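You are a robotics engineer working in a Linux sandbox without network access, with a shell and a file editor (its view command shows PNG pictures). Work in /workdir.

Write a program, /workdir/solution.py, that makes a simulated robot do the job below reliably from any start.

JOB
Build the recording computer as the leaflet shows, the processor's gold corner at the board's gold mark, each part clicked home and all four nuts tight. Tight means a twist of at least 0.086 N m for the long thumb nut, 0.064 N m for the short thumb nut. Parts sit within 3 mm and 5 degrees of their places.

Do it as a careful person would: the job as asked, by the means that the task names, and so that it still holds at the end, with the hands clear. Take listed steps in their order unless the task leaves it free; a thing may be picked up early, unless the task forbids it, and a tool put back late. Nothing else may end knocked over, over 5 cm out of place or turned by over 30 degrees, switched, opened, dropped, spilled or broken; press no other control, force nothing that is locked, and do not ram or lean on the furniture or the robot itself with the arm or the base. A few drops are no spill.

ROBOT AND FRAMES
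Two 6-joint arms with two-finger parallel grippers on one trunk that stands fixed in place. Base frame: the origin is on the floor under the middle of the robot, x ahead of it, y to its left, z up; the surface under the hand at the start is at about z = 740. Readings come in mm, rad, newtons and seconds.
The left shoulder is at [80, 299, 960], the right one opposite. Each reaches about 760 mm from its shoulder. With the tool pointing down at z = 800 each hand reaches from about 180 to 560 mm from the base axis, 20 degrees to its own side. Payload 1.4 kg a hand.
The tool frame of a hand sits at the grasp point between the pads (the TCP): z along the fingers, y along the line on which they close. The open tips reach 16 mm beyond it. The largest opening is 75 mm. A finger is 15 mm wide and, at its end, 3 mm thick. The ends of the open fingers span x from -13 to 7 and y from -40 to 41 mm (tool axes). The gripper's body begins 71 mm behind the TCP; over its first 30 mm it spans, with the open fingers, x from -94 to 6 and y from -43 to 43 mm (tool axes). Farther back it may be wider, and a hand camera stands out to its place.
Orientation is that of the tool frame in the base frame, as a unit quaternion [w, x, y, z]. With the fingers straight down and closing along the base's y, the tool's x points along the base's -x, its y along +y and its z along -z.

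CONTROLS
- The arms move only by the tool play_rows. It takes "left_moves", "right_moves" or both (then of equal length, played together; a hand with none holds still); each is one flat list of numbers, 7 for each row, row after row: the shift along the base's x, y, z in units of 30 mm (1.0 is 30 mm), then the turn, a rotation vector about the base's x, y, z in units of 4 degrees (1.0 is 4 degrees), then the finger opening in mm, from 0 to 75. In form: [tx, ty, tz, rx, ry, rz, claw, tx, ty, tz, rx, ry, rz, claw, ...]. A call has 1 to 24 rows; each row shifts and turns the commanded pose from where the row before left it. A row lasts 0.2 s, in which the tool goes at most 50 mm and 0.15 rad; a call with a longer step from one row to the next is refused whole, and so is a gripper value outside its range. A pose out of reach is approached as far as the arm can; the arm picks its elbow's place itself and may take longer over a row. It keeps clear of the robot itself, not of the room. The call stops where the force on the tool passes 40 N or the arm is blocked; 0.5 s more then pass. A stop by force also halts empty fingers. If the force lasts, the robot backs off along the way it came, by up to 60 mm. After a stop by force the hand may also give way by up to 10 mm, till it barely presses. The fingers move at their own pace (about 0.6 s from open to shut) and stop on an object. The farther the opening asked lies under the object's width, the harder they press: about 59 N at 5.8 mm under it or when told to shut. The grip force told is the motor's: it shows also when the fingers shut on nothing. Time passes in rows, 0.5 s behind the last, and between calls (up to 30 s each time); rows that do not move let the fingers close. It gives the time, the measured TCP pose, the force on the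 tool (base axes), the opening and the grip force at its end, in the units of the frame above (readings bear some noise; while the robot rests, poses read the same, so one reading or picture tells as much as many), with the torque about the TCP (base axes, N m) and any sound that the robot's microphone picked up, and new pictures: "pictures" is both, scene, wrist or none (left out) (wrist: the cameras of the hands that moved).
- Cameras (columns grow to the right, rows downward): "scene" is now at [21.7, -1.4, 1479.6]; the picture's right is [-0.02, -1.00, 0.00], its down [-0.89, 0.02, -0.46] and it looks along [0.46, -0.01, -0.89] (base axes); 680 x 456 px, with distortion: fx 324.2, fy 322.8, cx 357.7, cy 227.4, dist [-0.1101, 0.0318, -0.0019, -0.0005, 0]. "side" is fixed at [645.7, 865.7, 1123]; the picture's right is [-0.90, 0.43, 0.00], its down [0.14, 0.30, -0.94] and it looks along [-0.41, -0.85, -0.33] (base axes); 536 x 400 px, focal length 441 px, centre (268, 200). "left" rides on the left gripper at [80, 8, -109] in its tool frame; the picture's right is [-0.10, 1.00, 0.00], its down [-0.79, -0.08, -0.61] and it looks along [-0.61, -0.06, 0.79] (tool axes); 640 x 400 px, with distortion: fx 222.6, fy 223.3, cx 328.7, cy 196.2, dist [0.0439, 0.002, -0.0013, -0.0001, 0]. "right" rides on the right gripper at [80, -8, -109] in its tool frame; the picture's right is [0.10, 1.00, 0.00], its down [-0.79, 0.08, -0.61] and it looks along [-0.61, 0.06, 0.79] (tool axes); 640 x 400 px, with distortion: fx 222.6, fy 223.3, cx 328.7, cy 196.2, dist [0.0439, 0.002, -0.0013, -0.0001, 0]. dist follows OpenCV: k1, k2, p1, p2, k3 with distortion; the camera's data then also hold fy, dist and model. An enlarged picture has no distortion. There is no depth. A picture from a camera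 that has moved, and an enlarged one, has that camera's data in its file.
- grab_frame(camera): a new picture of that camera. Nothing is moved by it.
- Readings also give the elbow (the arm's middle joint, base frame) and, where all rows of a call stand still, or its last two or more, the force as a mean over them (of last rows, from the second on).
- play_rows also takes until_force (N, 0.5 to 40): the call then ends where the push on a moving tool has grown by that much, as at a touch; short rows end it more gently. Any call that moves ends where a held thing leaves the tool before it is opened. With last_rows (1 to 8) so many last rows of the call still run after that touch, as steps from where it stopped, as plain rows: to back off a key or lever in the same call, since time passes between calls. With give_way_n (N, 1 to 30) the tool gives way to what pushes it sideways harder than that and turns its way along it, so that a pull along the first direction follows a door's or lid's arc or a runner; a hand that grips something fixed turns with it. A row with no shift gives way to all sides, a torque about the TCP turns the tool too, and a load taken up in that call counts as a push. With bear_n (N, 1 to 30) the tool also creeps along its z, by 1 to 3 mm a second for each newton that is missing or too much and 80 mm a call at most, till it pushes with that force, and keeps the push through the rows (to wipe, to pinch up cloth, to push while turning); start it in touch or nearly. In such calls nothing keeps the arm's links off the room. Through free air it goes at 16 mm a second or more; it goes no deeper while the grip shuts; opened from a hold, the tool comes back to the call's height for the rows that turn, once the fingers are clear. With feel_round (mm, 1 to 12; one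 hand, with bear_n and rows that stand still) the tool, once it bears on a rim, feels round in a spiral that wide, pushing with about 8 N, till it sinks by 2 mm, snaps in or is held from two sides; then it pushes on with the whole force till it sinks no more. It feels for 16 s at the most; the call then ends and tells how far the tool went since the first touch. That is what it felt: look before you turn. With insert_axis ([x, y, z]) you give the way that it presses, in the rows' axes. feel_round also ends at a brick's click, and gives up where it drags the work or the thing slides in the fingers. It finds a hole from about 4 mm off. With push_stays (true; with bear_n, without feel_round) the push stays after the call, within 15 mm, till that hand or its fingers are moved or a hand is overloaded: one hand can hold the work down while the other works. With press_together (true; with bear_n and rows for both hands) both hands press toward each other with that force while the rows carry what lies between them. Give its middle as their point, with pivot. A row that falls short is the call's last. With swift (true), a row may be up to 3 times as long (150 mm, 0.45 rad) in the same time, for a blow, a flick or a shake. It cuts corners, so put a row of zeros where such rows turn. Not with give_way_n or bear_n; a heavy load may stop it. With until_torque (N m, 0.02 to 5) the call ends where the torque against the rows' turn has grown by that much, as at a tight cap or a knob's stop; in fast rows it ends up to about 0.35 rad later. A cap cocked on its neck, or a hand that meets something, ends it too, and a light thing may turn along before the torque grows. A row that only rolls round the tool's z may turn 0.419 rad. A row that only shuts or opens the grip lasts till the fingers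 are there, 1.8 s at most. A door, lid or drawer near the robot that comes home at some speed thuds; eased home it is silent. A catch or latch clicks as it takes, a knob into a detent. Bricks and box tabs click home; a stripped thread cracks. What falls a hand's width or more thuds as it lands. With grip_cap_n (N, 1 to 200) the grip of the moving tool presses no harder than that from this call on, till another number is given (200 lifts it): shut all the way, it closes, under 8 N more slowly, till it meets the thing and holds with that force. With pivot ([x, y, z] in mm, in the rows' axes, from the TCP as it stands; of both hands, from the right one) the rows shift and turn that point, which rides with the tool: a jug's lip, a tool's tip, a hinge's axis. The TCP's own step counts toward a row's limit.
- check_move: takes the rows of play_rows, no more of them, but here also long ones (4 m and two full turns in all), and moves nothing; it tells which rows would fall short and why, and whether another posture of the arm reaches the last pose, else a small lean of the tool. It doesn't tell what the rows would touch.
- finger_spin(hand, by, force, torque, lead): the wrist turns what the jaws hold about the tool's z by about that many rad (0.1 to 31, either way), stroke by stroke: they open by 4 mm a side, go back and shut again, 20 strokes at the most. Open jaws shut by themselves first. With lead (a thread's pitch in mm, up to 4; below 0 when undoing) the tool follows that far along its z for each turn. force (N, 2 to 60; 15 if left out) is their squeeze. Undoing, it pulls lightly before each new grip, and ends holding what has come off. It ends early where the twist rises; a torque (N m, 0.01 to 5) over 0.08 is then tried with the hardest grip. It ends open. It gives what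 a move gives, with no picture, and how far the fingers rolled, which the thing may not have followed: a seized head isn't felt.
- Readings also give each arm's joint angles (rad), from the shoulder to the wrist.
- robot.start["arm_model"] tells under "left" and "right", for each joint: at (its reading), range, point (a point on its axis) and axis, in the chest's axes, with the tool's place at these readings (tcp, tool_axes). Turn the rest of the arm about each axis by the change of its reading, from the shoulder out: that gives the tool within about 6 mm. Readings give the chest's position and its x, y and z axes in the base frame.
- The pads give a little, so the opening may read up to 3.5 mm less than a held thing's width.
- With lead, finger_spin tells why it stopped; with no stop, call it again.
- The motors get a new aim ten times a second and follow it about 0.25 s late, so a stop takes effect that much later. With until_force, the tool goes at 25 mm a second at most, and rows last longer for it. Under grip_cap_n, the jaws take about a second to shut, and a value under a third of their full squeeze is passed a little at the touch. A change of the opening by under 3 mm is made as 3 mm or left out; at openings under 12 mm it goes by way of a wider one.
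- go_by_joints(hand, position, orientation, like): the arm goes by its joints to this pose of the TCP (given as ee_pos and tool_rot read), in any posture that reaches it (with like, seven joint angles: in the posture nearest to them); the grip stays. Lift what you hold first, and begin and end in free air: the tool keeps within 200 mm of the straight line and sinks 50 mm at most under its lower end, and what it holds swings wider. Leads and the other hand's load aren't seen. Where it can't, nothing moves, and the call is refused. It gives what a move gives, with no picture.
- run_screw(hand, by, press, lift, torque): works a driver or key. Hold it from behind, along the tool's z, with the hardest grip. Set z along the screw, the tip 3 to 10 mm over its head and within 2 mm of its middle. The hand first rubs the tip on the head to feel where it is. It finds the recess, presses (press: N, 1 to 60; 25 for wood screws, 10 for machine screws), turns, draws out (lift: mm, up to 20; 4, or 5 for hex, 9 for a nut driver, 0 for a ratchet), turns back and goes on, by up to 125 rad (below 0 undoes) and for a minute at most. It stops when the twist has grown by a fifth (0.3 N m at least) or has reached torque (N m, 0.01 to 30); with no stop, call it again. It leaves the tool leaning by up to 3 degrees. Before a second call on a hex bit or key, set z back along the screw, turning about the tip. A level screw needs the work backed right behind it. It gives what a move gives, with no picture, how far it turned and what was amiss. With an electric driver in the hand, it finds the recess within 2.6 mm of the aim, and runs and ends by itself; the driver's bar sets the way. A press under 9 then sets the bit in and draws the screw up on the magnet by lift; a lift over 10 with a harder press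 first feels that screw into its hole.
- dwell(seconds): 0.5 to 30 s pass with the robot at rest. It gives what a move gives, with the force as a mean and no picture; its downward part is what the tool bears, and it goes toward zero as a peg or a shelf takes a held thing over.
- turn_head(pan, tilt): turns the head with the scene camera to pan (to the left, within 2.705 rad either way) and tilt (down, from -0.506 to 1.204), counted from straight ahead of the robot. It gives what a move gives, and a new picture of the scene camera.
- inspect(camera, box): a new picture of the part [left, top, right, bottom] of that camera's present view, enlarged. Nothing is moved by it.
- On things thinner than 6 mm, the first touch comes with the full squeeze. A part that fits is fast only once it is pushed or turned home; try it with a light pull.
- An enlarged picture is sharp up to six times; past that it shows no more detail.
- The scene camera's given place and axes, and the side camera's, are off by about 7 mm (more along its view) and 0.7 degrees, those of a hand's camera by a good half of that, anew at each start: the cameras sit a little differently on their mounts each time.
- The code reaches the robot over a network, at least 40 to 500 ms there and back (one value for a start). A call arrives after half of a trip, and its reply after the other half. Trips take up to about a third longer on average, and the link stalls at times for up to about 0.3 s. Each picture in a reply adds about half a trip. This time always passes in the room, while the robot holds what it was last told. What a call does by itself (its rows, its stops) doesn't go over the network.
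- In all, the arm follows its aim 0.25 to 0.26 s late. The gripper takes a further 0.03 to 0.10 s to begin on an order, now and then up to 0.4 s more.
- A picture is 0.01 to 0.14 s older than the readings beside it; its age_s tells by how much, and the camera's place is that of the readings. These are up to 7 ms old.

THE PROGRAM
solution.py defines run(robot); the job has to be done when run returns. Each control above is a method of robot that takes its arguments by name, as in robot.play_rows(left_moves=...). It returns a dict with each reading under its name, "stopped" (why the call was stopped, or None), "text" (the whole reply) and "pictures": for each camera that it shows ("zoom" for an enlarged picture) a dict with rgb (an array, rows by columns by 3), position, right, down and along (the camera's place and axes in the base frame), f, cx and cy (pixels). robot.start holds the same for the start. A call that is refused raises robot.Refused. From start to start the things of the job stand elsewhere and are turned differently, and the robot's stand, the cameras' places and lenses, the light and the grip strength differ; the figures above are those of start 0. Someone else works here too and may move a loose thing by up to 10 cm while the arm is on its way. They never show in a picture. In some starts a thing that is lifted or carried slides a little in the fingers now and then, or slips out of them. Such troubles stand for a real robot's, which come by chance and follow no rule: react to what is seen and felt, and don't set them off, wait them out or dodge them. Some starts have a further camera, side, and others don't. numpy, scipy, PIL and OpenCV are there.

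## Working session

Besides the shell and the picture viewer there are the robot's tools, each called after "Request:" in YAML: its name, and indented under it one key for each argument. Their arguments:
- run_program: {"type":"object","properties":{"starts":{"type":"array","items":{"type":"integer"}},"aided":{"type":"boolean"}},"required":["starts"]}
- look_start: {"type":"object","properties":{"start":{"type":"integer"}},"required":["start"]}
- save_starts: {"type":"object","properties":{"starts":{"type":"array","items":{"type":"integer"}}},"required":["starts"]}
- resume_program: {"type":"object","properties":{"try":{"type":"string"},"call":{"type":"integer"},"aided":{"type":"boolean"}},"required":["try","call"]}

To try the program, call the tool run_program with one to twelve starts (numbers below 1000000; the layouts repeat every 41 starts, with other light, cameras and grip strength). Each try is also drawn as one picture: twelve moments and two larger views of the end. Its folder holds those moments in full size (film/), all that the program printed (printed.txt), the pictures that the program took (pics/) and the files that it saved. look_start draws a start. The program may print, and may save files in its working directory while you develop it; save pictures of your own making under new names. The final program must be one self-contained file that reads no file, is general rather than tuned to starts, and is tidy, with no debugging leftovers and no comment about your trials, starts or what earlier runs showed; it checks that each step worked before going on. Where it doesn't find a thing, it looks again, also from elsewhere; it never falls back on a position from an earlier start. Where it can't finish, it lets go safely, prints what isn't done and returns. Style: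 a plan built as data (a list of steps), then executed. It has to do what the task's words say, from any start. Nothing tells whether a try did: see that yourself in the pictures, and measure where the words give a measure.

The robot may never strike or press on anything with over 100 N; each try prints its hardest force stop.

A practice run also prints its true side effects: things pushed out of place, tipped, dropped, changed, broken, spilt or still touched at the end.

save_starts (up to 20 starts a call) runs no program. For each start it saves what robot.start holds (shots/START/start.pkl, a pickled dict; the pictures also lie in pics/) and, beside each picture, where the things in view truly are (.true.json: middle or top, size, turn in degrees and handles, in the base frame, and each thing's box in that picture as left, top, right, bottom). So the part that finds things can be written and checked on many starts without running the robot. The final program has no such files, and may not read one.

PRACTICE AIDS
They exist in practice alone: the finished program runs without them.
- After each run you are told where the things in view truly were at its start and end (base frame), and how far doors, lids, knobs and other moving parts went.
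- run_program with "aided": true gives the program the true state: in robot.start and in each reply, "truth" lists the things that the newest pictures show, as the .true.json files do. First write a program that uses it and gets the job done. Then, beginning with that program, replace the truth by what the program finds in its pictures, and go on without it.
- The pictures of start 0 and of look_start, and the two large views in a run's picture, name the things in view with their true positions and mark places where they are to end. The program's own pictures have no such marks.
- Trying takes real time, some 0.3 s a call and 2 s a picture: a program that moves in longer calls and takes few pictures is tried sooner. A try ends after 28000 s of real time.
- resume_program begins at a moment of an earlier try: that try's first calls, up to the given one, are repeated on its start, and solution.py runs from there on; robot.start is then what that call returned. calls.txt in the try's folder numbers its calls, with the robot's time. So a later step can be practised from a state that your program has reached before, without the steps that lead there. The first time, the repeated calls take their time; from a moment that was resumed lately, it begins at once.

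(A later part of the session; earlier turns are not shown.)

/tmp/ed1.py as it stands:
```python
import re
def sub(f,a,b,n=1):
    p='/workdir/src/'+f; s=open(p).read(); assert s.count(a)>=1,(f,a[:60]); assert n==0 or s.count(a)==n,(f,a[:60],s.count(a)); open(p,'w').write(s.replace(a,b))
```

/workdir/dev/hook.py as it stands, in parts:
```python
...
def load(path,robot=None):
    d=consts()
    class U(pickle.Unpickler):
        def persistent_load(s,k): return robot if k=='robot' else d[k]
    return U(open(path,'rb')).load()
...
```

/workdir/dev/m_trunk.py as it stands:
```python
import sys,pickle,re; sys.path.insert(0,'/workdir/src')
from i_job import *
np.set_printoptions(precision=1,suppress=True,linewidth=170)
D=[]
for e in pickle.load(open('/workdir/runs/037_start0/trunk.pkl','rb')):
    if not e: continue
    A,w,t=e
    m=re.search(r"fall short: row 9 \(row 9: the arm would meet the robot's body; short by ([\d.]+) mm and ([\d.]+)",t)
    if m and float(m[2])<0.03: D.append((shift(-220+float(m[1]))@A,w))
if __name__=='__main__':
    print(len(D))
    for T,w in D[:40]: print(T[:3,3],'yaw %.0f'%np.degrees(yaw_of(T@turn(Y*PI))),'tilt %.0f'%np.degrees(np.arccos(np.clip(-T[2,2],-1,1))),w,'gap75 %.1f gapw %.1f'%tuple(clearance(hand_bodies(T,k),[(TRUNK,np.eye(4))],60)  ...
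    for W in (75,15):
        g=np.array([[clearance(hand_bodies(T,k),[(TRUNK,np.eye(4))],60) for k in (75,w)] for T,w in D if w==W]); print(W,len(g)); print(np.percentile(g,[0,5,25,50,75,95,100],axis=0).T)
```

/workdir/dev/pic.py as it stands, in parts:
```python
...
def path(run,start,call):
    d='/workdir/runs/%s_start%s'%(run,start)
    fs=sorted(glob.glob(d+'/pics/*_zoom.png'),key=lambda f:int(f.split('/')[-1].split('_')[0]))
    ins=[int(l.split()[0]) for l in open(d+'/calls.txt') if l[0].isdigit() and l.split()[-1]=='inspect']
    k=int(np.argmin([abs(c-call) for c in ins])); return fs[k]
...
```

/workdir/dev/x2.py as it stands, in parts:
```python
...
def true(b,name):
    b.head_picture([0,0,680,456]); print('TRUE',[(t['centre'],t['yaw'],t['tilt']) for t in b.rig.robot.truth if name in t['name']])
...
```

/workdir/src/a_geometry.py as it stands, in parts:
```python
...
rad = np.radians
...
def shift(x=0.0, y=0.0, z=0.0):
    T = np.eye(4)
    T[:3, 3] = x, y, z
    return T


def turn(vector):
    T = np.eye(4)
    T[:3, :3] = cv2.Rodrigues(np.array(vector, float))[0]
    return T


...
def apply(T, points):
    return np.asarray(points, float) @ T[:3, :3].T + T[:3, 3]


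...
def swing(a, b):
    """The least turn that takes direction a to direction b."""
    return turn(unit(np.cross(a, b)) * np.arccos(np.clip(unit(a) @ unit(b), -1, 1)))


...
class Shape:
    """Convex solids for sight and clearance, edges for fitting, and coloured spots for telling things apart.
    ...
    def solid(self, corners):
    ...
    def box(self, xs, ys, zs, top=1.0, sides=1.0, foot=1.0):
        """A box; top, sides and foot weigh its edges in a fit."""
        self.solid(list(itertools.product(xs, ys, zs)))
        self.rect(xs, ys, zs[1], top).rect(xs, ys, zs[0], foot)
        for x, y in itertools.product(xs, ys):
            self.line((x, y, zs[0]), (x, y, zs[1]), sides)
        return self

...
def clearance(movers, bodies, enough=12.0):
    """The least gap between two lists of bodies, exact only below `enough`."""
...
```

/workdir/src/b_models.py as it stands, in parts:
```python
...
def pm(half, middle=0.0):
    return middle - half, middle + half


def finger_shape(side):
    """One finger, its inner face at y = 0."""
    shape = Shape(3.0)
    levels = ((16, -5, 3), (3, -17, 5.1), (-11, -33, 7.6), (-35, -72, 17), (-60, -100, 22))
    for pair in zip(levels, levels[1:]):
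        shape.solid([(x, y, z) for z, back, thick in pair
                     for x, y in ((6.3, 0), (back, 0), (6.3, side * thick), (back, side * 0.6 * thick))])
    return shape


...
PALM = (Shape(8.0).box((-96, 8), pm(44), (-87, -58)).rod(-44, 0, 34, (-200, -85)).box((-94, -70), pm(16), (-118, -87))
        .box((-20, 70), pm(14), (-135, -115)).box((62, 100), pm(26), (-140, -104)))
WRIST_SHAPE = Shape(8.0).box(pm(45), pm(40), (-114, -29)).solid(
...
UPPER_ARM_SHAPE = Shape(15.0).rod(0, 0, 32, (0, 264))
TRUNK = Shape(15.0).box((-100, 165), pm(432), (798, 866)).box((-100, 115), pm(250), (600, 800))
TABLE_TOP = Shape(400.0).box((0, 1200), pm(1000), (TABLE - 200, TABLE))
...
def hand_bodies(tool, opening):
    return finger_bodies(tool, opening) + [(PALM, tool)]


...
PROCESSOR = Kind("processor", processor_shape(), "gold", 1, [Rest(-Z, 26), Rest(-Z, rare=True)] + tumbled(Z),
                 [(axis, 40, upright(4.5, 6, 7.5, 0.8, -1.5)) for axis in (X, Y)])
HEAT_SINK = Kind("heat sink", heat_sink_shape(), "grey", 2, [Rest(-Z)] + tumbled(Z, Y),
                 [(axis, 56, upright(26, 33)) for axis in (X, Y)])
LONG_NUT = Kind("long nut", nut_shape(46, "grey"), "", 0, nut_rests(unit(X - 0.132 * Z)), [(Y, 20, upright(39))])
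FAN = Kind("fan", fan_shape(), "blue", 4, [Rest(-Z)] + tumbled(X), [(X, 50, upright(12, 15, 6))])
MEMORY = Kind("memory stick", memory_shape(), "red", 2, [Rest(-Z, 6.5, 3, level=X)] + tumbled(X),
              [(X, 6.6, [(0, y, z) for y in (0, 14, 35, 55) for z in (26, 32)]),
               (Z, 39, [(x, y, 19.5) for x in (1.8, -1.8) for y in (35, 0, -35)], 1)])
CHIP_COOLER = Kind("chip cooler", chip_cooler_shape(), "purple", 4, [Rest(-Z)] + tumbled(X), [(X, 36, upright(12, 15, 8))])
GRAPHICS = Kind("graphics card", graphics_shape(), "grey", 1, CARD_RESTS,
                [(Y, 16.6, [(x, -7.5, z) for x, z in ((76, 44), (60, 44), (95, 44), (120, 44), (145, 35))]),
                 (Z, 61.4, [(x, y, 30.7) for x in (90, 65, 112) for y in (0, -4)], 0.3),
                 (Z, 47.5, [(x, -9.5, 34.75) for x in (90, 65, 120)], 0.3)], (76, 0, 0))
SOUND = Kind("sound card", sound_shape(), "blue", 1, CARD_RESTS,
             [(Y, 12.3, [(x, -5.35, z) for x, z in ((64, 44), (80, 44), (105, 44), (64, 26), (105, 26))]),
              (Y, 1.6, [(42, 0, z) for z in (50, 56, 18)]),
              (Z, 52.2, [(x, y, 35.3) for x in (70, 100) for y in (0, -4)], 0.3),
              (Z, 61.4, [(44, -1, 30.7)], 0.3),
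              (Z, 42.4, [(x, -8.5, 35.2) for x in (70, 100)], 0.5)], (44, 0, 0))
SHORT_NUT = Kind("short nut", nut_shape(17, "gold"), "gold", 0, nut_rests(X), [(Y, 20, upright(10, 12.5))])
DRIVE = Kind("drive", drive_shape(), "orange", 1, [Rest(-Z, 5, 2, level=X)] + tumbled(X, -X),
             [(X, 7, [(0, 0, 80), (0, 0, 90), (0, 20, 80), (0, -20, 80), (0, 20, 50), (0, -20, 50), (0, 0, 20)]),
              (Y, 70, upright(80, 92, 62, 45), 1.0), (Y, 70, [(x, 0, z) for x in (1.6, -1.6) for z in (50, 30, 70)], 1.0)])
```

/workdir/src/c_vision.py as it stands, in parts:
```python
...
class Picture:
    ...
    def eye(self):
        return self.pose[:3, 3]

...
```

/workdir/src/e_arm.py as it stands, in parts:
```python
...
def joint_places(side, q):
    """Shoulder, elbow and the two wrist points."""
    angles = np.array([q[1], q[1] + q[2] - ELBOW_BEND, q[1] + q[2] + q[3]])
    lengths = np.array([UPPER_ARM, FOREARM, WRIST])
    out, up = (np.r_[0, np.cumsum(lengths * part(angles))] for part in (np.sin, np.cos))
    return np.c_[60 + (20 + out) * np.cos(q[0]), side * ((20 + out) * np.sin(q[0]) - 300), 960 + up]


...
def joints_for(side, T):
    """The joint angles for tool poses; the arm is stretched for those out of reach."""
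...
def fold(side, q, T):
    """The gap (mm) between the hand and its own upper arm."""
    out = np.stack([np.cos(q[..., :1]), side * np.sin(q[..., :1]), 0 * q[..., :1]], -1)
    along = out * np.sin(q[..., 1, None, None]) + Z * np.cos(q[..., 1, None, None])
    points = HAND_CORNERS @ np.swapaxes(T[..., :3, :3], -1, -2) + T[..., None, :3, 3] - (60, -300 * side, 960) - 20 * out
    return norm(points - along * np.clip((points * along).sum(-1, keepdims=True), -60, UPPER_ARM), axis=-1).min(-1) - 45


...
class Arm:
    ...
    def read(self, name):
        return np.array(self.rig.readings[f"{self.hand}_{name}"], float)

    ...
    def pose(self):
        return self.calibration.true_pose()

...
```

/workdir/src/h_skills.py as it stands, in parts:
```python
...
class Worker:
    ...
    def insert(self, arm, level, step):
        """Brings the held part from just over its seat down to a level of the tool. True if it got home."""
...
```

```bash
cd /workdir; cat > dev/truths.py <<'EOF'
import json,glob,sys
for s in eval(sys.argv[1]):
    T={}
    for f in glob.glob('/workdir/shots/%d/pics/*.true.json'%s):
        j=json.load(open(f))
        for e in (j if isinstance(j,list) else j.get('things',[])):
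            T[(e['name'],tuple(e.get('middle') or e.get('top')))]=e
    o=[]
    for (n,m),e in sorted(T.items()):
        if any(k in n for k in ('frame','card')) or ('nut' in n and m[0]<215): o.append('%s(%d,%d,%d)%s'%(n.replace('open computer ','').replace(' thumb nut','').replace(' card','')[:5],*m,round(e.get('turn',e.get('turn_deg',0)) or 0)))
    print(s,' '.join(o))
EOF
ls shots/3/pics | head; head -c 600 shots/3/pics/*scene.true.json; echo; python dev/truths.py "range(20)"
```

```text
000_left.json
000_left.png
000_left.true.json
000_right.json
000_right.png
000_right.true.json
000_scene.json
000_scene.png
000_scene.true.json
000_side.json
{"time_s": 0.0, "things": [{"name": "open computer frame", "centre": [357.0, 131.0, 791.0], "size": [348.0, 260.0, 102.0], "yaw": -4.0, "tilt": 0, "foot_top_z": [740.0, 842.0], "box": [228, 168, 400, 344]}, {"name": "processor", "centre": [480.0, -239.0, 769.0], "size": [40.0, 40.0, 6.0], "yaw": -120.0, "tilt": 0, "foot_top_z": [766.0, 772.0], "box": [497, 206, 522, 230]}, {"name": "heat sink", "centre": [489.0, -79.0, 760.0], "size": [120.0, 56.0, 41.0], "yaw": -2.0, "tilt": 0, "foot_top_z": [740.0, 781.0], "box": [417, 186, 449, 235]}, {"name": "long thumb nut", "centre": [265.0, -106.0, 763Traceback (most recent call last):
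  File "/workdir/dev/truths.py", line 7, in <module>
    T[(e['name'],tuple(e.get('middle') or e.get('top')))]=e
                 ~~~~~^^^^^^^^^^^^^^^^^^^^^^^^^^^^^^^^^
TypeError: 'NoneType' object is not iterable
```

Request:
save_starts:
  starts: [20,21,22,23,24,25,26,27,28,29,30]

```text
shots/20: start.pkl, pics/000_scene.true.json, pics/000_right.true.json, pics/000_left.true.json, pics/000_side.true.json
shots/21: start.pkl, pics/000_scene.true.json, pics/000_right.true.json, pics/000_left.true.json, pics/000_side.true.json
shots/22: start.pkl, pics/000_scene.true.json, pics/000_right.true.json, pics/000_left.true.json, pics/000_side.true.json
shots/23: start.pkl, pics/000_scene.true.json, pics/000_right.true.json, pics/000_left.true.json, pics/000_side.true.json
shots/24: start.pkl, pics/000_scene.true.json, pics/000_right.true.json, pics/000_left.true.json, pics/000_side.true.json
shots/25: start.pkl, pics/000_scene.true.json, pics/000_right.true.json, pics/000_left.true.json, pics/000_side.true.json
shots/26: start.pkl, pics/000_scene.true.json, pics/000_right.true.json, pics/000_left.true.json, pics/000_side.true.json
shots/27: start.pkl, pics/000_scene.true.json, pics/000_right.true.json, pics/000_left.true.json, pics/000_side.true.json
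shots/28: start.pkl, pics/000_scene.true.json, pics/000_right.true.json, pics/000_left.true.json, pics/000_side.true.json
shots/29: start.pkl, pics/000_scene.true.json, pics/000_right.true.json, pics/000_left.true.json, pics/000_side.true.json
shots/30: start.pkl, pics/000_scene.true.json, pics/000_right.true.json, pics/000_left.true.json, pics/000_side.true.json
```

```bash
cd /workdir; cat > dev/truths.py <<'EOF'
import json,glob,sys
for s in eval(sys.argv[1]):
    T={}
    for f in glob.glob('/workdir/shots/%d/pics/*.true.json'%s):
        for e in json.load(open(f))['things']: T[(e['name'],tuple(e['centre']))]=e
    o=[]
    for (n,m),e in sorted(T.items()):
        if any(k in n for k in ('frame','card')) or ('nut' in n and (m[0]<215 or e['tilt'])) or e['tilt'] or m[0]>600: o.append('%s(%d,%d)%d%s'%(n.replace('open computer ','').replace(' thumb nut','').replace(' card','')[:5],*m[:2],e['yaw'],'/t%d'%e['tilt'] if e['tilt'] else ''))
    print(s,' '.join(o))
EOF
python dev/truths.py "range(31)"
```

```text
0 chip (613,-114)-8 graph(330,373)-85/t1 memor(513,267)-94/t3 memor(515,299)-94/t3 memor(518,331)-94/t3 memor(521,365)-94/t3 frame(380,40)-89 sound(270,387)-85
1 chip (686,-351)-64 graph(467,481)142/t90 heat (659,-497)-25 memor(523,360)-89/t3 memor(524,325)-89/t3 memor(525,293)-89/t3 memor(526,261)-89/t3 frame(467,14)-97 sound(314,349)-95
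2 graph(288,440)-83/t1 memor(500,457)-74/t3 memor(509,424)-74/t3 memor(518,393)-74/t3 memor(527,362)-74/t3 frame(306,127)-94 short(212,-261)-144 sound(214,537)-93/t89
3 graph(271,416)-77/t1 memor(436,428)-72/t3 memor(447,396)-72/t3 memor(457,365)-72/t3 memor(467,335)-72/t3 frame(357,131)-4 sound(210,422)-77
4 graph(435,531)-40/t90 long(213,-201)167 memor(542,303)-90/t3 memor(542,335)-90/t3 memor(542,367)-90/t3 memor(542,401)-90/t3 frame(393,65)-180 sound(294,343)-72
5 graph(479,533)-172/t90 memor(475,449)-88/t3 memor(476,414)-88/t3 memor(477,382)-88/t3 memor(479,350)-88/t3 frame(412,149)13 short(213,-261)75 sound(249,543)-83/t90
6 graph(561,519)174/t90 long(287,-208)-89/t84 memor(484,337)-91/t3 memor(484,369)-91/t3 memor(485,401)-91/t3 memor(485,435)-91/t3 frame(390,150)174 sound(256,481)-83
7 graph(385,368)-92/t1 memor(538,400)-68/t3 memor(551,368)-68/t3 memor(563,338)-68/t3 memor(575,309)-68/t3 frame(469,88)-3 short(387,-324)87/t90 sound(275,416)-98/t72
8 graph(361,271)-88/t1 memor(584,302)-83/t3 memor(588,268)-83/t3 memor(592,236)-83/t3 memor(595,204)-83/t3 frame(442,-45)-87 proce(606,-332)-100 short(363,-442)164/t180 sound(302,288)-88
9 graph(322,379)-91/t1 memor(462,363)-68/t3 memor(474,331)-68/t3 memor(486,301)-68/t3 memor(498,271)-68/t3 frame(417,-6)-2 short(309,-349)-113/t180 sound(377,547)-38/t90
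10 graph(361,427)96/t90 long(189,-264)-97 memor(502,321)-92/t3 memor(503,353)-92/t3 memor(504,385)-92/t3 memor(506,419)-92/t3 frame(407,41)-88 sound(220,395)-94
11 graph(276,298)-89/t1 long(210,-328)102 memor(420,335)-86/t3 memor(422,301)-86/t3 memor(424,269)-86/t3 memor(426,237)-86/t3 frame(328,-29)-86 short(184,-397)-95 sound(216,316)-89
12 graph(279,389)-99/t1 long(184,-273)-92 memor(468,419)-87/t3 memor(470,384)-87/t3 memor(471,353)-87/t3 memor(473,321)-87/t3 frame(310,71)-99 sound(219,533)-80/t91
13 drive(617,-387)-71 graph(364,314)-84/t1 memor(496,297)-89/t3 memor(496,332)-89/t3 memor(497,233)-89/t3 memor(497,265)-89/t3 frame(458,-27)-82 short(255,-493)-91/t90 sound(304,328)-84
14 drive(682,-215)-79 graph(607,601)-178/t90 memor(564,492)-89/t3 memor(565,426)-89/t3 memor(565,458)-89/t3 memor(566,394)-89/t3 frame(516,158)-78 proce(672,-164)-79 short(319,-139)-98/t90 sound(316,529)25/t90
15 chip (605,-411)-74 graph(250,174)173/t89 memor(495,277)-102/t3 memor(501,309)-102/t3 memor(508,340)-102/t3 memor(515,373)-102/t3 frame(455,14)-80 sound(271,359)-81
16 graph(343,478)-84/t1 memor(521,361)-105/t3 memor(529,392)-105/t3 memor(538,423)-105/t3 memor(547,456)-105/t3 frame(359,123)-93 sound(283,491)-84
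17 graph(300,524)-85/t1 memor(528,372)-94/t3 memor(531,403)-94/t3 memor(533,435)-94/t3 memor(535,470)-94/t3 frame(398,140)85 sound(295,398)-175/t107
18 graph(412,339)-95/t1 memor(577,264)-117/t3 memor(592,292)-117/t3 memor(606,321)-117/t3 memor(622,351)-117/t3 frame(508,31)167 short(393,-355)-82/t180 sound(355,363)-95
19 cooli(643,-176)-111 graph(305,349)-81/t1 memor(475,251)-90/t3 memor(475,283)-90/t3 memor(475,315)-90/t3 memor(475,349)-90/t3 frame(368,26)-96 short(290,-339)97/t90 sound(541,461)148/t90
20 graph(333,430)-99/t1 memor(472,480)-73/t3 memor(483,447)-73/t3 memor(492,417)-73/t3 memor(502,386)-73/t3 frame(406,115)-96 sound(278,458)-99
21 graph(279,345)-104/t1 long(193,-167)116 long(205,-295)-90 memor(461,336)-84/t3 memor(465,302)-84/t3 memor(468,270)-84/t3 memor(471,239)-84/t3 frame(363,13)-89 sound(482,468)-158/t90
22 chip (696,-188)-103 graph(550,496)160/t90 heat (601,-371)-2 memor(525,301)-90/t3 memor(525,333)-90/t3 memor(525,365)-90/t3 memor(525,399)-90/t3 frame(476,56)-75 sound(303,493)-106/t84
23 graph(278,420)-81/t1 long(173,-159)35 memor(476,314)-93/t3 memor(478,346)-93/t3 memor(479,377)-93/t3 memor(481,412)-93/t3 frame(349,48)2 sound(416,246)-2/t90
24 graph(280,414)-99/t1 long(250,-239)93/t86 memor(439,324)-100/t3 memor(445,355)-100/t3 memor(451,387)-100/t3 memor(457,421)-100/t3 frame(358,86)165 sound(225,442)-99
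25 graph(385,515)-85/t1 memor(582,402)-97/t3 memor(586,434)-97/t3 memor(590,466)-97/t3 memor(595,500)-97/t3 frame(391,177)-87 sound(322,605)-111/t87
26 drive(626,-365)-92 graph(560,440)-166/t90 memor(524,289)-82/t3 memor(529,255)-82/t3 memor(534,223)-82/t3 memor(539,191)-82/t3 frame(445,3)3 proce(628,-313)-92 sound(317,369)-104
27 graph(376,439)-17/t90 long(206,-155)-56 memor(425,315)-70/t3 memor(437,283)-70/t3 memor(448,253)-70/t3 memor(459,223)-70/t3 frame(382,12)-3 short(174,-336)-71 short(182,-468)-132 sound(235,407)-101
28 graph(275,349)-103/t1 long(188,-208)-19 memor(439,290)-105/t3 memor(448,321)-105/t3 memor(456,352)-105/t3 memor(465,385)-105/t3 frame(306,21)-96 short(181,-368)-94 sound(222,381)-103
29 graph(296,441)-86/t1 long(195,-234)-89 memor(445,454)-82/t3 memor(449,420)-82/t3 memor(454,389)-82/t3 memor(459,357)-82/t3 frame(341,130)-94 short(181,-300)-13 sound(236,455)-86
30 chip (625,-182)-52 graph(368,458)-90/t1 memor(588,443)-86/t3 memor(590,409)-86/t3 memor(593,377)-86/t3 memor(595,345)-86/t3 frame(472,82)-91 sound(542,559)-147/t90
```

```bash
cd /workdir; cat > dev/m_trunk2.py <<'EOF'
from m_trunk import *
side=-1
def parts(T):
    q=joints_for(side,T); _,elbow,wrist,_=joint_places(side,q)
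    link = T @ shift(*-WRIST_TO_TOOL) @ turn(Z * -side * q[5]) @ turn(X * side * (PI / 2 - q[4]))
    return hand_bodies(T,75)+[(WRIST_SHAPE, link), (FOREARM_SHAPE, at(swing(Z, elbow - wrist), wrist))]
rows=[]
for T,w in D:
    B=parts(T); g=[clearance([b],[(TRUNK,np.eye(4))],60) for b in B]
    k=int(np.argmin(g)); P=apply(B[k][1],B[k][0].wire); pl=TRUNK.solids[0][0]; d=(P@pl[:,:3].T+pl[:,3]).max(1); pl2=TRUNK.solids[1][0]; d2=(P@pl2[:,:3].T+pl2[:,3]).max(1); j=np.minimum(d,d2).argmin()
    rows.append((k,min(g),B[k][0].wire[j],apply(inv(T),P[j]),T[:3,:3].T@[-1,0,0],P[j]))
for k in range(5):
    g=np.array([r[1] for r in rows if r[0]==k])
    if len(g): print(k,len(g),np.percentile(g,[0,5,25,50,75,95,100]))
for r in sorted(rows,key=lambda r:r[1])[:70:2]+sorted(rows,key=lambda r:r[1])[-40:]: print(r[0],'%.0f'%r[1],r[2].round(),'dir',(r[4]*10).round(),r[5].round())
EOF
cd dev; python m_trunk2.py
```

```text
0 107 [-7.  -3.3 -2.4 -0.9  0.6  9.  54.8]
1 195 [-10.   -7.   -2.7  -0.4   4.1  11.1  36.2]
2 116 [-21.3 -16.4 -12.   -7.7  -4.2   8.6  24.1]
3 2 [-13.1 -12.8 -11.7 -10.3  -8.8  -7.7  -7.4]
2 -21 [ 100.  -26. -136.] dir [ 7. -7. -4.] [143. 411. 842.]
2 -19 [  73.  -26. -104.] dir [ 4. -8. -4.] [140. 412. 847.]
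2 -16 [ 100.  -26. -108.] dir [ 5. -8. -3.] [149. 148. 844.]
2 -16 [ 100.  -26. -104.] dir [ 6. -8. -2.] [141. 126. 850.]
2 -16 [ 100.  -26. -104.] dir [ 9. -5. -2.] [149. 233. 850.]
2 -14 [ 100.  -26. -126.] dir [ 4. -6. -7.] [148. 132. 852.]
2 -13 [ 100.   26. -140.] dir [ 7.  1. -7.] [152. 211. 828.]
2 -13 [ 100.  -26. -104.] dir [ 7. -4. -7.] [109. 226. 853.]
2 -13 [ 100.   26. -104.] dir [ 3.  9. -3.] [135. 207. 853.]
2 -13 [ 100.  -26. -104.] dir [ 7.  3. -7.] [ 70. -23. 853.]
3 -13 [ 45. -40. -29.] dir [ 4. -6. -7.] [125. 139. 853.]
2 -13 [ 100.   26. -104.] dir [ 7.  7. -2.] [152. 130. 850.]
2 -12 [ 100.  -26. -140.] dir [ 3. -9. -2.] [153. 334. 846.]
2 -12 [  62.  -26. -140.] dir [ 5. -7. -5.] [140. 412. 810.]
2 -12 [ 100.   26. -108.] dir [ 9.  3. -2.] [152. 316. 854.]
2 -12 [  62.  -26. -118.] dir [ 4. -8. -4.] [153. 420. 814.]
2 -11 [ 100.  -26. -108.] dir [ 9. -2. -3.] [154. 199. 854.]
2 -11 [ 100.   26. -140.] dir [ 7.  6. -4.] [154. -27. 846.]
2 -10 [ 100.   26. -140.] dir [ 3.  8. -5.] [154. 200. 808.]
2 -10 [  89.  -26. -140.] dir [ 7. -2. -7.] [155.  63. 811.]
1 -10 [-66.  -9. -31.] dir [-8. -5.  0.] [153.  55. 856.]
2 -10 [ 100.   26. -136.] dir [ 4.  6. -7.] [152. 257. 856.]
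2 -10 [ 100.   26. -140.] dir [ 9.  2. -5.] [155.  51. 826.]
2 -9 [ 100.   26. -108.] dir [10.  2. -3.] [156.  57. 854.]
2 -9 [  41.  -14. -135.] dir [ 4. -6. -7.] [155. 405. 807.]
2 -9 [ 100.  -26. -126.] dir [ 9. -3. -2.] [156.  69. 851.]
2 -8 [ 100.   26. -140.] dir [ 3.  9. -3.] [157. 186. 853.]
2 -8 [ 100.   26. -140.] dir [ 3.  9. -3.] [157. 183. 828.]
2 -8 [  96.  -26. -140.] dir [ 7. -1. -7.] [153.  40. 806.]
2 -8 [  96.   26. -140.] dir [ 7.  1. -7.] [154.  66. 806.]
2 -8 [ 100.  -26. -126.] dir [ 8. -3. -5.] [157. 223. 860.]
1 -7 [-50.  -7. -21.] dir [-9. -4.  2.] [157.  75. 859.]
3 -7 [ 45. -40. -29.] dir [  1. -10.  -1.] [153. 172. 859.]
2 -7 [  62.  -26. -104.] dir [10.  0. -0.] [134. 174. 859.]
2 -7 [  62.  -26. -104.] dir [10.  0. -0.] [134. 174. 859.]
1 8 [  6. -12. -23.] dir [10. -2. -0.] [173. 283. 873.]
0 8 [-100.   13.  -60.] dir [-4.  9.  0.] [173. 404. 835.]
1 8 [-100.  -13.  -60.] dir [-4. -9.  0.] [173. -19. 860.]
1 9 [-100.  -13.  -60.] dir [-4. -9.  3.] [174.  27. 857.]
1 9 [-100.  -13.  -60.] dir [-4. -9.  4.] [174.  52. 868.]
2 9 [ 100.  -26. -104.] dir [ 9. -2. -3.] [ 94. 329. 875.]
2 9 [ 100.  -26. -104.] dir [10. -0. -3.] [106. 308. 875.]
2 9 [ 100.  -26. -104.] dir [ 9. -3. -2.] [ 87. 339. 875.]
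0 9 [-100.   13.  -60.] dir [-4.  9.  0.] [174. 402. 815.]
0 9 [-100.   13.  -60.] dir [-2. 10.  0.] [176. 420. 860.]
1 9 [-96. -14. -60.] dir [ -1. -10.   1.] [175. 154. 875.]
1 10 [-100.  -13.  -60.] dir [ -2. -10.   0.] [177. -36. 860.]
1 10 [-100.  -13.  -60.] dir [-4. -9.  1.] [175. 145. 839.]
1 10 [-100.  -13.  -60.] dir [ -3. -10.   1.] [175. -13. 839.]
1 10 [-100.  -13.  -60.] dir [ -2. -10.   0.] [177. 259. 859.]
1 11 [-100.  -13.  -60.] dir [ -2. -10.   0.] [176. 243. 815.]
1 11 [-100.  -13.  -60.] dir [ -1. -10.   0.] [177. 236. 860.]
0 11 [-100.   13.  -60.] dir [-1. 10.  1.] [177. 380. 857.]
1 11 [-100.  -13.  -60.] dir [ -2. -10.   2.] [176. 185. 868.]
1 11 [-100.  -13.  -60.] dir [ -2. -10.   0.] [176. 240. 815.]
1 11 [-100.  -13.  -60.] dir [-3. -9.  3.] [176.  48. 868.]
1 11 [-100.  -13.  -60.] dir [ -2. -10.   0.] [176. -40. 815.]
1 12 [-100.  -13.  -60.] dir [ -1. -10.   0.] [178. 107. 860.]
2 12 [ 100.  -26. -104.] dir [ 7.  1. -7.] [120. 290. 878.]
1 12 [-100.  -13.  -60.] dir [ -2. -10.   1.] [177. -17. 839.]
1 12 [-100.  -13.  -60.] dir [ -1. -10.   0.] [177. 106. 815.]
2 13 [  62.  -26. -104.] dir [10.  2. -0.] [148. 290. 879.]
2 13 [  62.  -26. -104.] dir [10. -0. -0.] [137. 306. 879.]
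1 13 [-100.  -13.  -60.] dir [ -1. -10.   0.] [178. -45. 835.]
1 13 [-100.  -13.  -60.] dir [ -1. -10.   0.] [178. 235. 815.]
1 15 [  6.  -8. -11.] dir [ 8. -2. -5.] [180. 289. 881.]
0 20 [  6.  22. -60.] dir [ 9.  5. -2.] [187. 373. 881.]
1 22 [  6. -19. -46.] dir [ 8. -4. -5.] [187. 157. 887.]
0 24 [  6.  19. -43.] dir [ 8.  6. -2.] [188. 366. 890.]
2 24 [ 100.  -26. -104.] dir [ 9.  0. -5.] [111. 304. 890.]
2 24 [ 100.  -26. -104.] dir [ 9. -1. -5.] [ 93. 318. 890.]
1 25 [  6. -19. -43.] dir [ 9. -4. -2.] [191. 154. 890.]
1 36 [  6. -17. -35.] dir [ 8. -5. -4.] [200. 164. 902.]
0 44 [  6.  22. -60.] dir [ 9.  4. -2.] [210. 377. 906.]
0 55 [  6.  20. -49.] dir [ 9.  3. -2.] [220. 380. 921.]
```

```bash
cd /workdir; cat > dev/m_trunk3.py <<'EOF'
from m_trunk import *
from scipy.optimize import least_squares
side=-1
P0=dict(t1=5.1,t2=7.6,t3=17,t4=22,t5=24,b2=-33,b3=-72,b4=-100,b5=-100,z5=-80,k3=.6,k4=.8,cx=82,cz=-120,ca=14,cb=22,cc=14,bx=70,by=14,bz0=-135,bz1=-115,front=165,top=866,bot=798,px=8,pb=-96,wx=45,wy=40)
names=list(P0); x0=np.array([P0[k] for k in names],float); sd=np.array([1 if k in('t1','t2') else .2 if k[0]=='k' else 2 if k in('front','top','bot') else 8 for k in names])
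def dense(corners,n=7):
    c=np.array(corners,float); t=np.linspace(0,1,n)[:,None,None]; i,j=np.triu_indices(len(c),1); return (c[i]*t+c[j]*(1-t)).reshape(-1,3)
def model(p):
    L=((16,-5,3,.6),(3,-17,p['t1'],.6),(-11,p['b2'],p['t2'],.6),(-35,p['b3'],p['t3'],p['k3']),(-60,p['b4'],p['t4'],p['k4']),(p['z5'],p['b5'],p['t5'],p['k4']))
    S=[[(x,s*(37.5+y),z) for z,back,th,k in pair for x,y in((6.3,th),(back,k*th))] for pair in zip(L,L[1:]) for s in(1,-1)]
    S.append(list(itertools.product((p['pb'],p['px']),pm(44),(-87,-58))))
    S.append([(-44+34*np.cos(a),34*np.sin(a),z) for a in np.arange(8)*PI/4 for z in(-200,-85)])
    S.append(list(itertools.product((-20,p['bx']),pm(p['by']),(p['bz0'],p['bz1']))))
    S.append(apply(shift(p['cx'],0,p['cz'])@turn(Y*rad(-37.5)),list(itertools.product(pm(p['ca']),pm(p['cb']),pm(p['cc'])))))
    return np.vstack([dense(s) for s in S]),dense(list(itertools.product(pm(p['wx']),pm(p['wy']),(-114,-29))))
links=[]
for T,w in D:
    q=joints_for(side,T); links.append(T @ shift(*-WRIST_TO_TOOL) @ turn(Z * -side * q[5]) @ turn(X * side * (PI / 2 - q[4])))
def gaps(x):
    p=dict(zip(names,x)); H,W=model(p); out=[]
    for (T,w),K in zip(D,links):
        P=np.vstack([apply(T,H),apply(K,W)]); d=np.c_[P[:,0]-p['front'],np.maximum(P[:,2]-p['top'],p['bot']-P[:,2]),abs(P[:,1])-432]
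        g=(norm(np.maximum(d,0),axis=1)+np.minimum(d.max(1),0)).min(); g=min(g,np.maximum(P[:,0]-115,abs(P[:,1])-250)[P[:,2]<800].min(initial=99)); out.append(g)
    return np.array(out)
print(np.percentile(gaps(x0),[0,5,25,50,75,95,100]))
r=least_squares(lambda x:np.r_[gaps(x),(x-x0)/sd],x0,loss='soft_l1',x_scale=sd,diff_step=None,max_nfev=25)
print({k:round(float(v),1) for k,v in zip(names,r.x)}); g=gaps(r.x); print(np.percentile(g,[0,2,5,25,50,75,90,95,98,100]))
for k in np.argsort(-abs(g))[:25]: T=D[k][0]; print(round(g[k]),T[:3,3].round(),'z',(T[:3,2]*10).round(),'x',(T[:3,0]*10).round(),'fold %.0f'%fold(side,joints_for(side,T),T))
EOF
cd dev; time python m_trunk3.py
```

```text
[-17.7 -10.6  -3.7  -1.5   0.6   7.2  69.6]
{'t1': 7.5, 't2': 7.5, 't3': 17.5, 't4': 25.6, 't5': 25.6, 'b2': -33.0, 'b3': -53.5, 'b4': -91.1, 'b5': -81.8, 'z5': -70.4, 'k3': 1.0, 'k4': 1.1, 'cx': 81.3, 'cz': -121.7, 'ca': 12.1, 'cb': 19.6, 'cc': 12.7, 'bx': 71.4, 'by': 0.0, 'bz0': -133.9, 'bz1': -113.6, 'front': 164.3, 'top': 859.7, 'bot': 797.3, 'px': 7.3, 'pb': -96.0, 'wx': 41.8, 'wy': 40.0}
[-13.1  -6.3  -2.7  -0.7  -0.    0.5   2.2   8.1  29.3  72.1]
72 [253. 330. 875.] z [  2.   1. -10.] x [-9. -3. -3.] fold 1
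58 [253. 330. 850.] z [  2.   1. -10.] x [-9. -4. -3.] fold -6
54 [247. 200. 875.] z [ 4. -2. -9.] x [-8.  4. -5.] fold -20
39 [234. 330. 850.] z [ 5. -1. -9.] x [-9.  1. -5.] fold -17
39 [250. 330. 850.] z [ 5.  0. -9.] x [-9. -0. -5.] fold -34
36 [228. 200. 850.] z [  2.  -1. -10.] x [-9.  4. -3.] fold -6
33 [234. 200. 850.] z [ 5. -2. -9.] x [-8.  3. -5.] fold -38
33 [234. 330. 850.] z [  2.   1. -10.] x [-8. -6. -3.] fold -7
30 [261. 330. 875.] z [ 7.  1. -7.] x [-7. -1. -7.] fold -8
28 [234. 330. 825.] z [  2.   1. -10.] x [-9. -4. -3.] fold -25
24 [202. 330. 875.] z [ 5. -1. -9.] x [-8.  2. -5.] fold -2
20 [200. 330. 775.] z [  0.  -0. -10.] x [-10.   0.  -0.] fold -19
20 [230. 330. 800.] z [  3.  -0. -10.] x [-10.   0.  -3.] fold -29
20 [220. 330. 800.] z [  3.  -1. -10.] x [-9.  2. -3.] fold -19
16 [202. 330. 775.] z [  0.   0. -10.] x [-10.  -2.  -0.] fold -13
14 [243. 330. 825.] z [ 4.  2. -9.] x [-8. -4. -5.] fold -12
14 [252. 330. 825.] z [ 5.  1. -9.] x [-8. -2. -5.] fold -15
14 [241. 200. 825.] z [ 5.  0. -9.] x [-9. -0. -5.] fold 15
-13 [275.  50. 825.] z [ 5. -5. -7.] x [-5.  5. -7.] fold 124
-12 [277. 330. 775.] z [ 4. -3. -9.] x [-7.  6. -5.] fold 98
-11 [238. 330. 825.] z [ 4. -6. -7.] x [-4.  6. -7.] fold 50
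-10 [262. 330. 755.] z [  2.  -2. -10.] x [-7.  6. -3.] fold 89
-10 [266.  50. 755.] z [  2.  -2. -10.] x [-8.  6. -3.] fold 162
10 [205. 330. 875.] z [ 5.  5. -7.] x [-5. -5. -7.] fold -1
10 [190. 330. 850.] z [  0.  -0. -10.] x [-10.   2.  -0.] fold -19
real	0m54.608s
user	0m55.167s
sys	0m0.132s
```

```bash
cd /workdir; cp -r src src_036; cat > /tmp/e1.py <<'EOF'
exec(open('/tmp/ed1.py').read())
sub('b_models.py','''    levels = ((16, -5, 3), (3, -17, 5.1), (-11, -33, 7.6), (-35, -72, 17), (-60, -100, 22))
    for pair in zip(levels, levels[1:]):
        shape.solid([(x, y, z) for z, back, thick in pair
                     for x, y in ((6.3, 0), (back, 0), (6.3, side * thick), (back, side * 0.6 * thick))])
''','''    levels = ((16, -5, 3, 1.8), (3, -17, 5.1, 3), (-11, -33, 7.6, 4.6), (-35, -56, 17.5, 17.5), (-60, -92, 25.6, 27), (-70, -85, 25.6, 27))
    for pair in zip(levels, levels[1:]):
        shape.solid([(x, side * y, z) for z, back, thick, heel in pair for x, y in ((6.3, 0), (back, 0), (6.3, thick), (back, heel))])
''')
sub('b_models.py','''        .box((-20, 70), pm(14), (-135, -115)).box((62, 100), pm(26), (-140, -104)))''','''        .box((-20, 70), pm(10), (-135, -114))
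        .solid(apply(shift(81, 0, -121.5) @ turn(Y * rad(-37.5)), list(itertools.product(pm(14), pm(22), pm(14))))))''')
sub('b_models.py','Shape(15.0).box((-100, 165), pm(432), (798, 866))','Shape(15.0).box((-100, 164.5), pm(432), (797.5, 861))')
sub('b_models.py','''              (Y, 1.6, [(42, 0, z) for z in (50, 56, 18)]),
''','''              (Y, 1.6, [(42, 0, z) for z in (50, 56, 18)]),
              (Y, 1.6, [(x, 0, 60.9) for x in (50, 85, 115)], 0.8),
''')
EOF
python /tmp/e1.py; cd dev; cat > /tmp/t1.py <<'EOF'
import sys; sys.path.insert(0,'/workdir/dev')
from m_trunk import *
g=np.array([clearance(hand_bodies(T,75),[(TRUNK,np.eye(4))],60) for T,w in D if fold(-1,joints_for(-1,T),T)>15]); print(np.percentile(g,[0,2,5,25,50,75,90,95,98,100]))
for k in (PROCESSOR,HEAT_SINK,LONG_NUT,FAN,MEMORY,CHIP_COOLER,GRAPHICS,SOUND,SHORT_NUT,DRIVE): print(k.name,len(k.grasps))
for g in SOUND.grasps:
    if g.width<2 and g.pose[1,1]>0: print(apply(g.pose,[0.7,0,12]),round(np.degrees(np.arctan2(g.pose[0,2],-g.pose[2,2]))),end='; ')
EOF
python /tmp/t1.py; sed -n 1,200p hook.py | head -80
```

```text
[-15.8  -9.6  -6.7  -2.   -0.9   0.    1.    1.5   2.5  10.4]
processor 480
heat sink 152
long nut 48
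fan 144
memory stick 522
chip cooler 144
graphics card 368
sound card 404
short nut 96
drive 690
[42.  0. 50.] 45; [42.  0. 50.] 30; [42.  0. 50.] 15; [42.  0. 56.] 60; [42.  0. 56.] 45; [42.  0. 56.] 30; [42.  0. 56.] 15; [42.  0. 56.] 0; [42.  0. 18.] -135; [42.  0. 18.] -150; [42.  0. 18.] -165; [50.   0.  60.9] 75; [50.   0.  60.9] 60; [50.   0.  60.9] 45; [50.   0.  60.9] 30; [50.   0.  60.9] 15; [50.   0.  60.9] 0; [85.   0.  60.9] 0; [115.    0.   60.9] 0; """dev helpers: checkpoints, logging"""
import sys; sys.path.append('/workdir/src')
import sys,os,time,pickle,copyreg,hashlib; sys.path.insert(0,'/workdir/dev')
import numpy as np, cv2
cv2.setNumThreads(1)
np.set_printoptions(precision=2,suppress=True,linewidth=170)
import b_models as M
class Spy:
    def __init__(s,robot,n=0): s.r=robot; s.n=n; s.start=robot.start; s.Refused=robot.Refused; s.truth=robot.start.get('truth'); s.t=robot.start.get('time')
    def __getattr__(s,k):
        if k.startswith('__'): raise AttributeError(k)
        def f(**a):
            s.n+=1; r=getattr(s.r,k)(**a)
            if r.get('truth'):
                s.truth=r['truth']
                with open('truth.txt','a') as f: f.write('%d %s\n'%(s.n,'; '.join('%s %s y%s t%s'%(t['name'],t.get('centre'),t.get('yaw'),t.get('tilt')) for t in s.truth)))
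            x=[l for l in r['text'].split('\n') if not l.startswith(('left_','right_','left joints','right joints','chest','head','time','truth','stops so far','Picture','picture','zoom'))]
            if x and k=='play_rows':
                with open('texts.txt','a') as f: f.write('%d %s\n'%(s.n,' | '.join(x)[:400]))
            s.t=r.get('time',s.t); s.last=r
            return r
        return f
def consts():
    d={}
    for k,v in vars(M).items():
        if isinstance(v,(M.Kind,M.Shape)): d[k]=v
        if isinstance(v,M.Kind):
            for i,r in enumerate(v.rests): d['%s.%d'%(k,i)]=r
            d[k+'.shape']=v.shape
    return d
def dump(obj,path):
    ids={id(v):k for k,v in consts().items()}
    class P(pickle.Pickler):
        def persistent_id(s,o): return 'robot' if isinstance(o,Spy) else ids.get(id(o))
    with open(path,'wb') as f: P(f).dump(obj)
def load(path,robot=None):
    d=consts()
    class U(pickle.Unpickler):
        def persistent_load(s,k): return robot if k=='robot' else d[k]
    return U(open(path,'rb')).load()
import glob
def key(r): return '_'.join('%.1f'%v for v in np.r_[r['time'],r['left_ee_pos'],r['right_ee_pos']])
os.makedirs('/workdir/ck',exist_ok=True)
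def checkpoint(obj,rig,name=''):
    r=rig.call('dwell',seconds=0.5); dump((obj,rig.robot.n),'/workdir/ck/%s.pkl'%key(r))
def restore(robot):
    if not robot.start.get('time'): return None
    v=lambda k:np.array(k.split('_'),float); me=v(key(robot.start))
    d,f=min((np.linalg.norm(v(os.path.basename(f)[:-4])-me)-1e-5*(os.path.getmtime(f)-time.time()),f) for f in glob.glob('/workdir/ck/*.pkl'))
    if d>2: print('restore off by',d)
    obj,robot.n=load(f,robot); return obj
src=open('/workdir/dev/meas.py').read()
from c_vision import *
exec(src[src.index('def draw'):src.index('def shows')])
count=[0]
def shot(picture,bodies,name,**k):
    count[0]+=1; cv2.imwrite('o%03d_%s.jpg'%(count[0],name),draw(picture,bodies,**k)[...,::-1])
```

```bash
cd /workdir; grep -h " grip " runs/03[05]_start*/log.txt | awk '{print $4, $3}' | sort -n | awk '{a[$1]=a[$1]" "$2} END{for(k in a){n=split(a[k],v," "); printf "%s (%d): %s %s %s .. %s .. %s %s %s\n",k,n,v[1],v[2],v[3],v[int((n+1)/2)],v[n-2],v[n-1],v[n]}}' | sort -n; grep -h "  hold" runs/035_start*/log.txt | awk '{m=($2>$3?$2:$3); b=int(m*20)/20; c[b]++} END{for(k in c) print k,c[k]}' | sort -n | tr '\n' ';'; grep -h -E "left the tool" -A0 runs/035_start*/texts.txt | wc -l; grep -h "TROUBLE" runs/035_start*/log.txt | sed 's/@.*//' | cut -c1-70 | sort | uniq -c | sort -rn | head -30
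```

```text
1.6 (4): 0.9 0.9 0.9 .. 0.9 .. 0.9 0.9 1.1
6.6 (82): 5.2 5.8 5.9 .. 6.1 .. 6.2 6.3 7.0
7 (29): 6.0 6.0 6.1 .. 6.1 .. 6.3 6.3 6.4
11.8 (3): 12.6 12.6 12.8 .. 12.6 .. 12.6 12.6 12.8
12.3 (6): 12.5 12.7 12.7 .. 12.7 .. 12.8 12.8 12.8
16.6 (15): 17.3 17.4 17.4 .. 17.5 .. 17.6 17.6 17.6
20 (83): 17.4 17.4 17.4 .. 18.0 .. 18.8 18.9 18.9
36 (17): 34.9 34.9 35.0 .. 35.1 .. 35.2 35.2 35.2
39 (11): 37.9 38.1 38.1 .. 38.2 .. 42.1 42.1 42.1
40 (24): 37.6 37.8 37.8 .. 37.8 .. 38.9 38.9 38.9
42.4 (7): 42.4 42.4 42.4 .. 45.9 .. 46.0 50.9 50.9
50 (19): 48.8 48.9 48.9 .. 49.0 .. 49.0 49.1 49.1
52.2 (2): 51.0 51.5  .. 51.0 ..  51.0 51.5
56 (19): 55.7 55.7 55.8 .. 55.8 .. 55.9 55.9 55.9
61 (4): 59.4 59.6 59.7 .. 59.6 .. 59.6 59.7 59.8
61.4 (3): 59.5 59.5 59.7 .. 59.5 .. 59.5 59.5 59.7
70 (11): 68.8 68.8 68.8 .. 69.0 .. 69.1 69.1 69.1
0.4 1;0.45 3;0.5 8;0.55 6;0.6 11;0.65 38;0.7 84;0.75 205;0.8 283;0.85 132;0.9 77;0.95 12;5
     14 TROUBLE Trouble the right arm did not get there: None 
      9 TROUBLE Trouble the left arm did not get there: None 
      8 TROUBLE Astray the long nut is not as it was seen 
      7 TROUBLE Trouble the memory stick is not to be made out in the other ha
      5 TROUBLE Trouble the memory stick does not go home 
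      4 TROUBLE Trouble there is no room to turn the nut 
      4 TROUBLE Trouble the short nut needs another grasp 
      4 TROUBLE Trouble the memory stick cannot be brought to its place as it 
      4 TROUBLE Trouble the fingers met something beside the graphics card 
      4 TROUBLE Astray the sound card was not caught 
      3 TROUBLE Trouble the short nut cannot be brought to its place as it lie
      3 TROUBLE Trouble the fingers met something beside the sound card 
      3 TROUBLE Astray the short nut has left the hand 
      2 TROUBLE Trouble the short nut is not as it was seen 
      2 TROUBLE Trouble the right arm did not get there: out of reach 
      2 TROUBLE Trouble the long nut needs another grasp 
      2 TROUBLE Trouble the long nut cannot be brought to its place as it lies
      2 TROUBLE Trouble the heat sink cannot be brought to its place as it lie
      2 TROUBLE Trouble no short nut was in sight 
      2 TROUBLE Astray the long nut is not in its seat 
      2 TROUBLE Astray the fan is not as it was seen 
      1 TROUBLE Trouble the sound card cannot be brought to its place as it li
      1 TROUBLE Trouble the right arm did not get there: stopped in row 14 (ri
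      1 TROUBLE Trouble the right arm did not get there: stopped in row 12 (ri
      1 TROUBLE Trouble the memory stick is not as it was seen 
      1 TROUBLE Trouble the memory stick has turned in the hand 
      1 TROUBLE Trouble the long nut sits askew 
      1 TROUBLE Trouble the graphics card cannot be brought to its place as it
      1 TROUBLE Trouble no drive was in sight 
      1 TROUBLE Astray the processor is not as it was seen 
```

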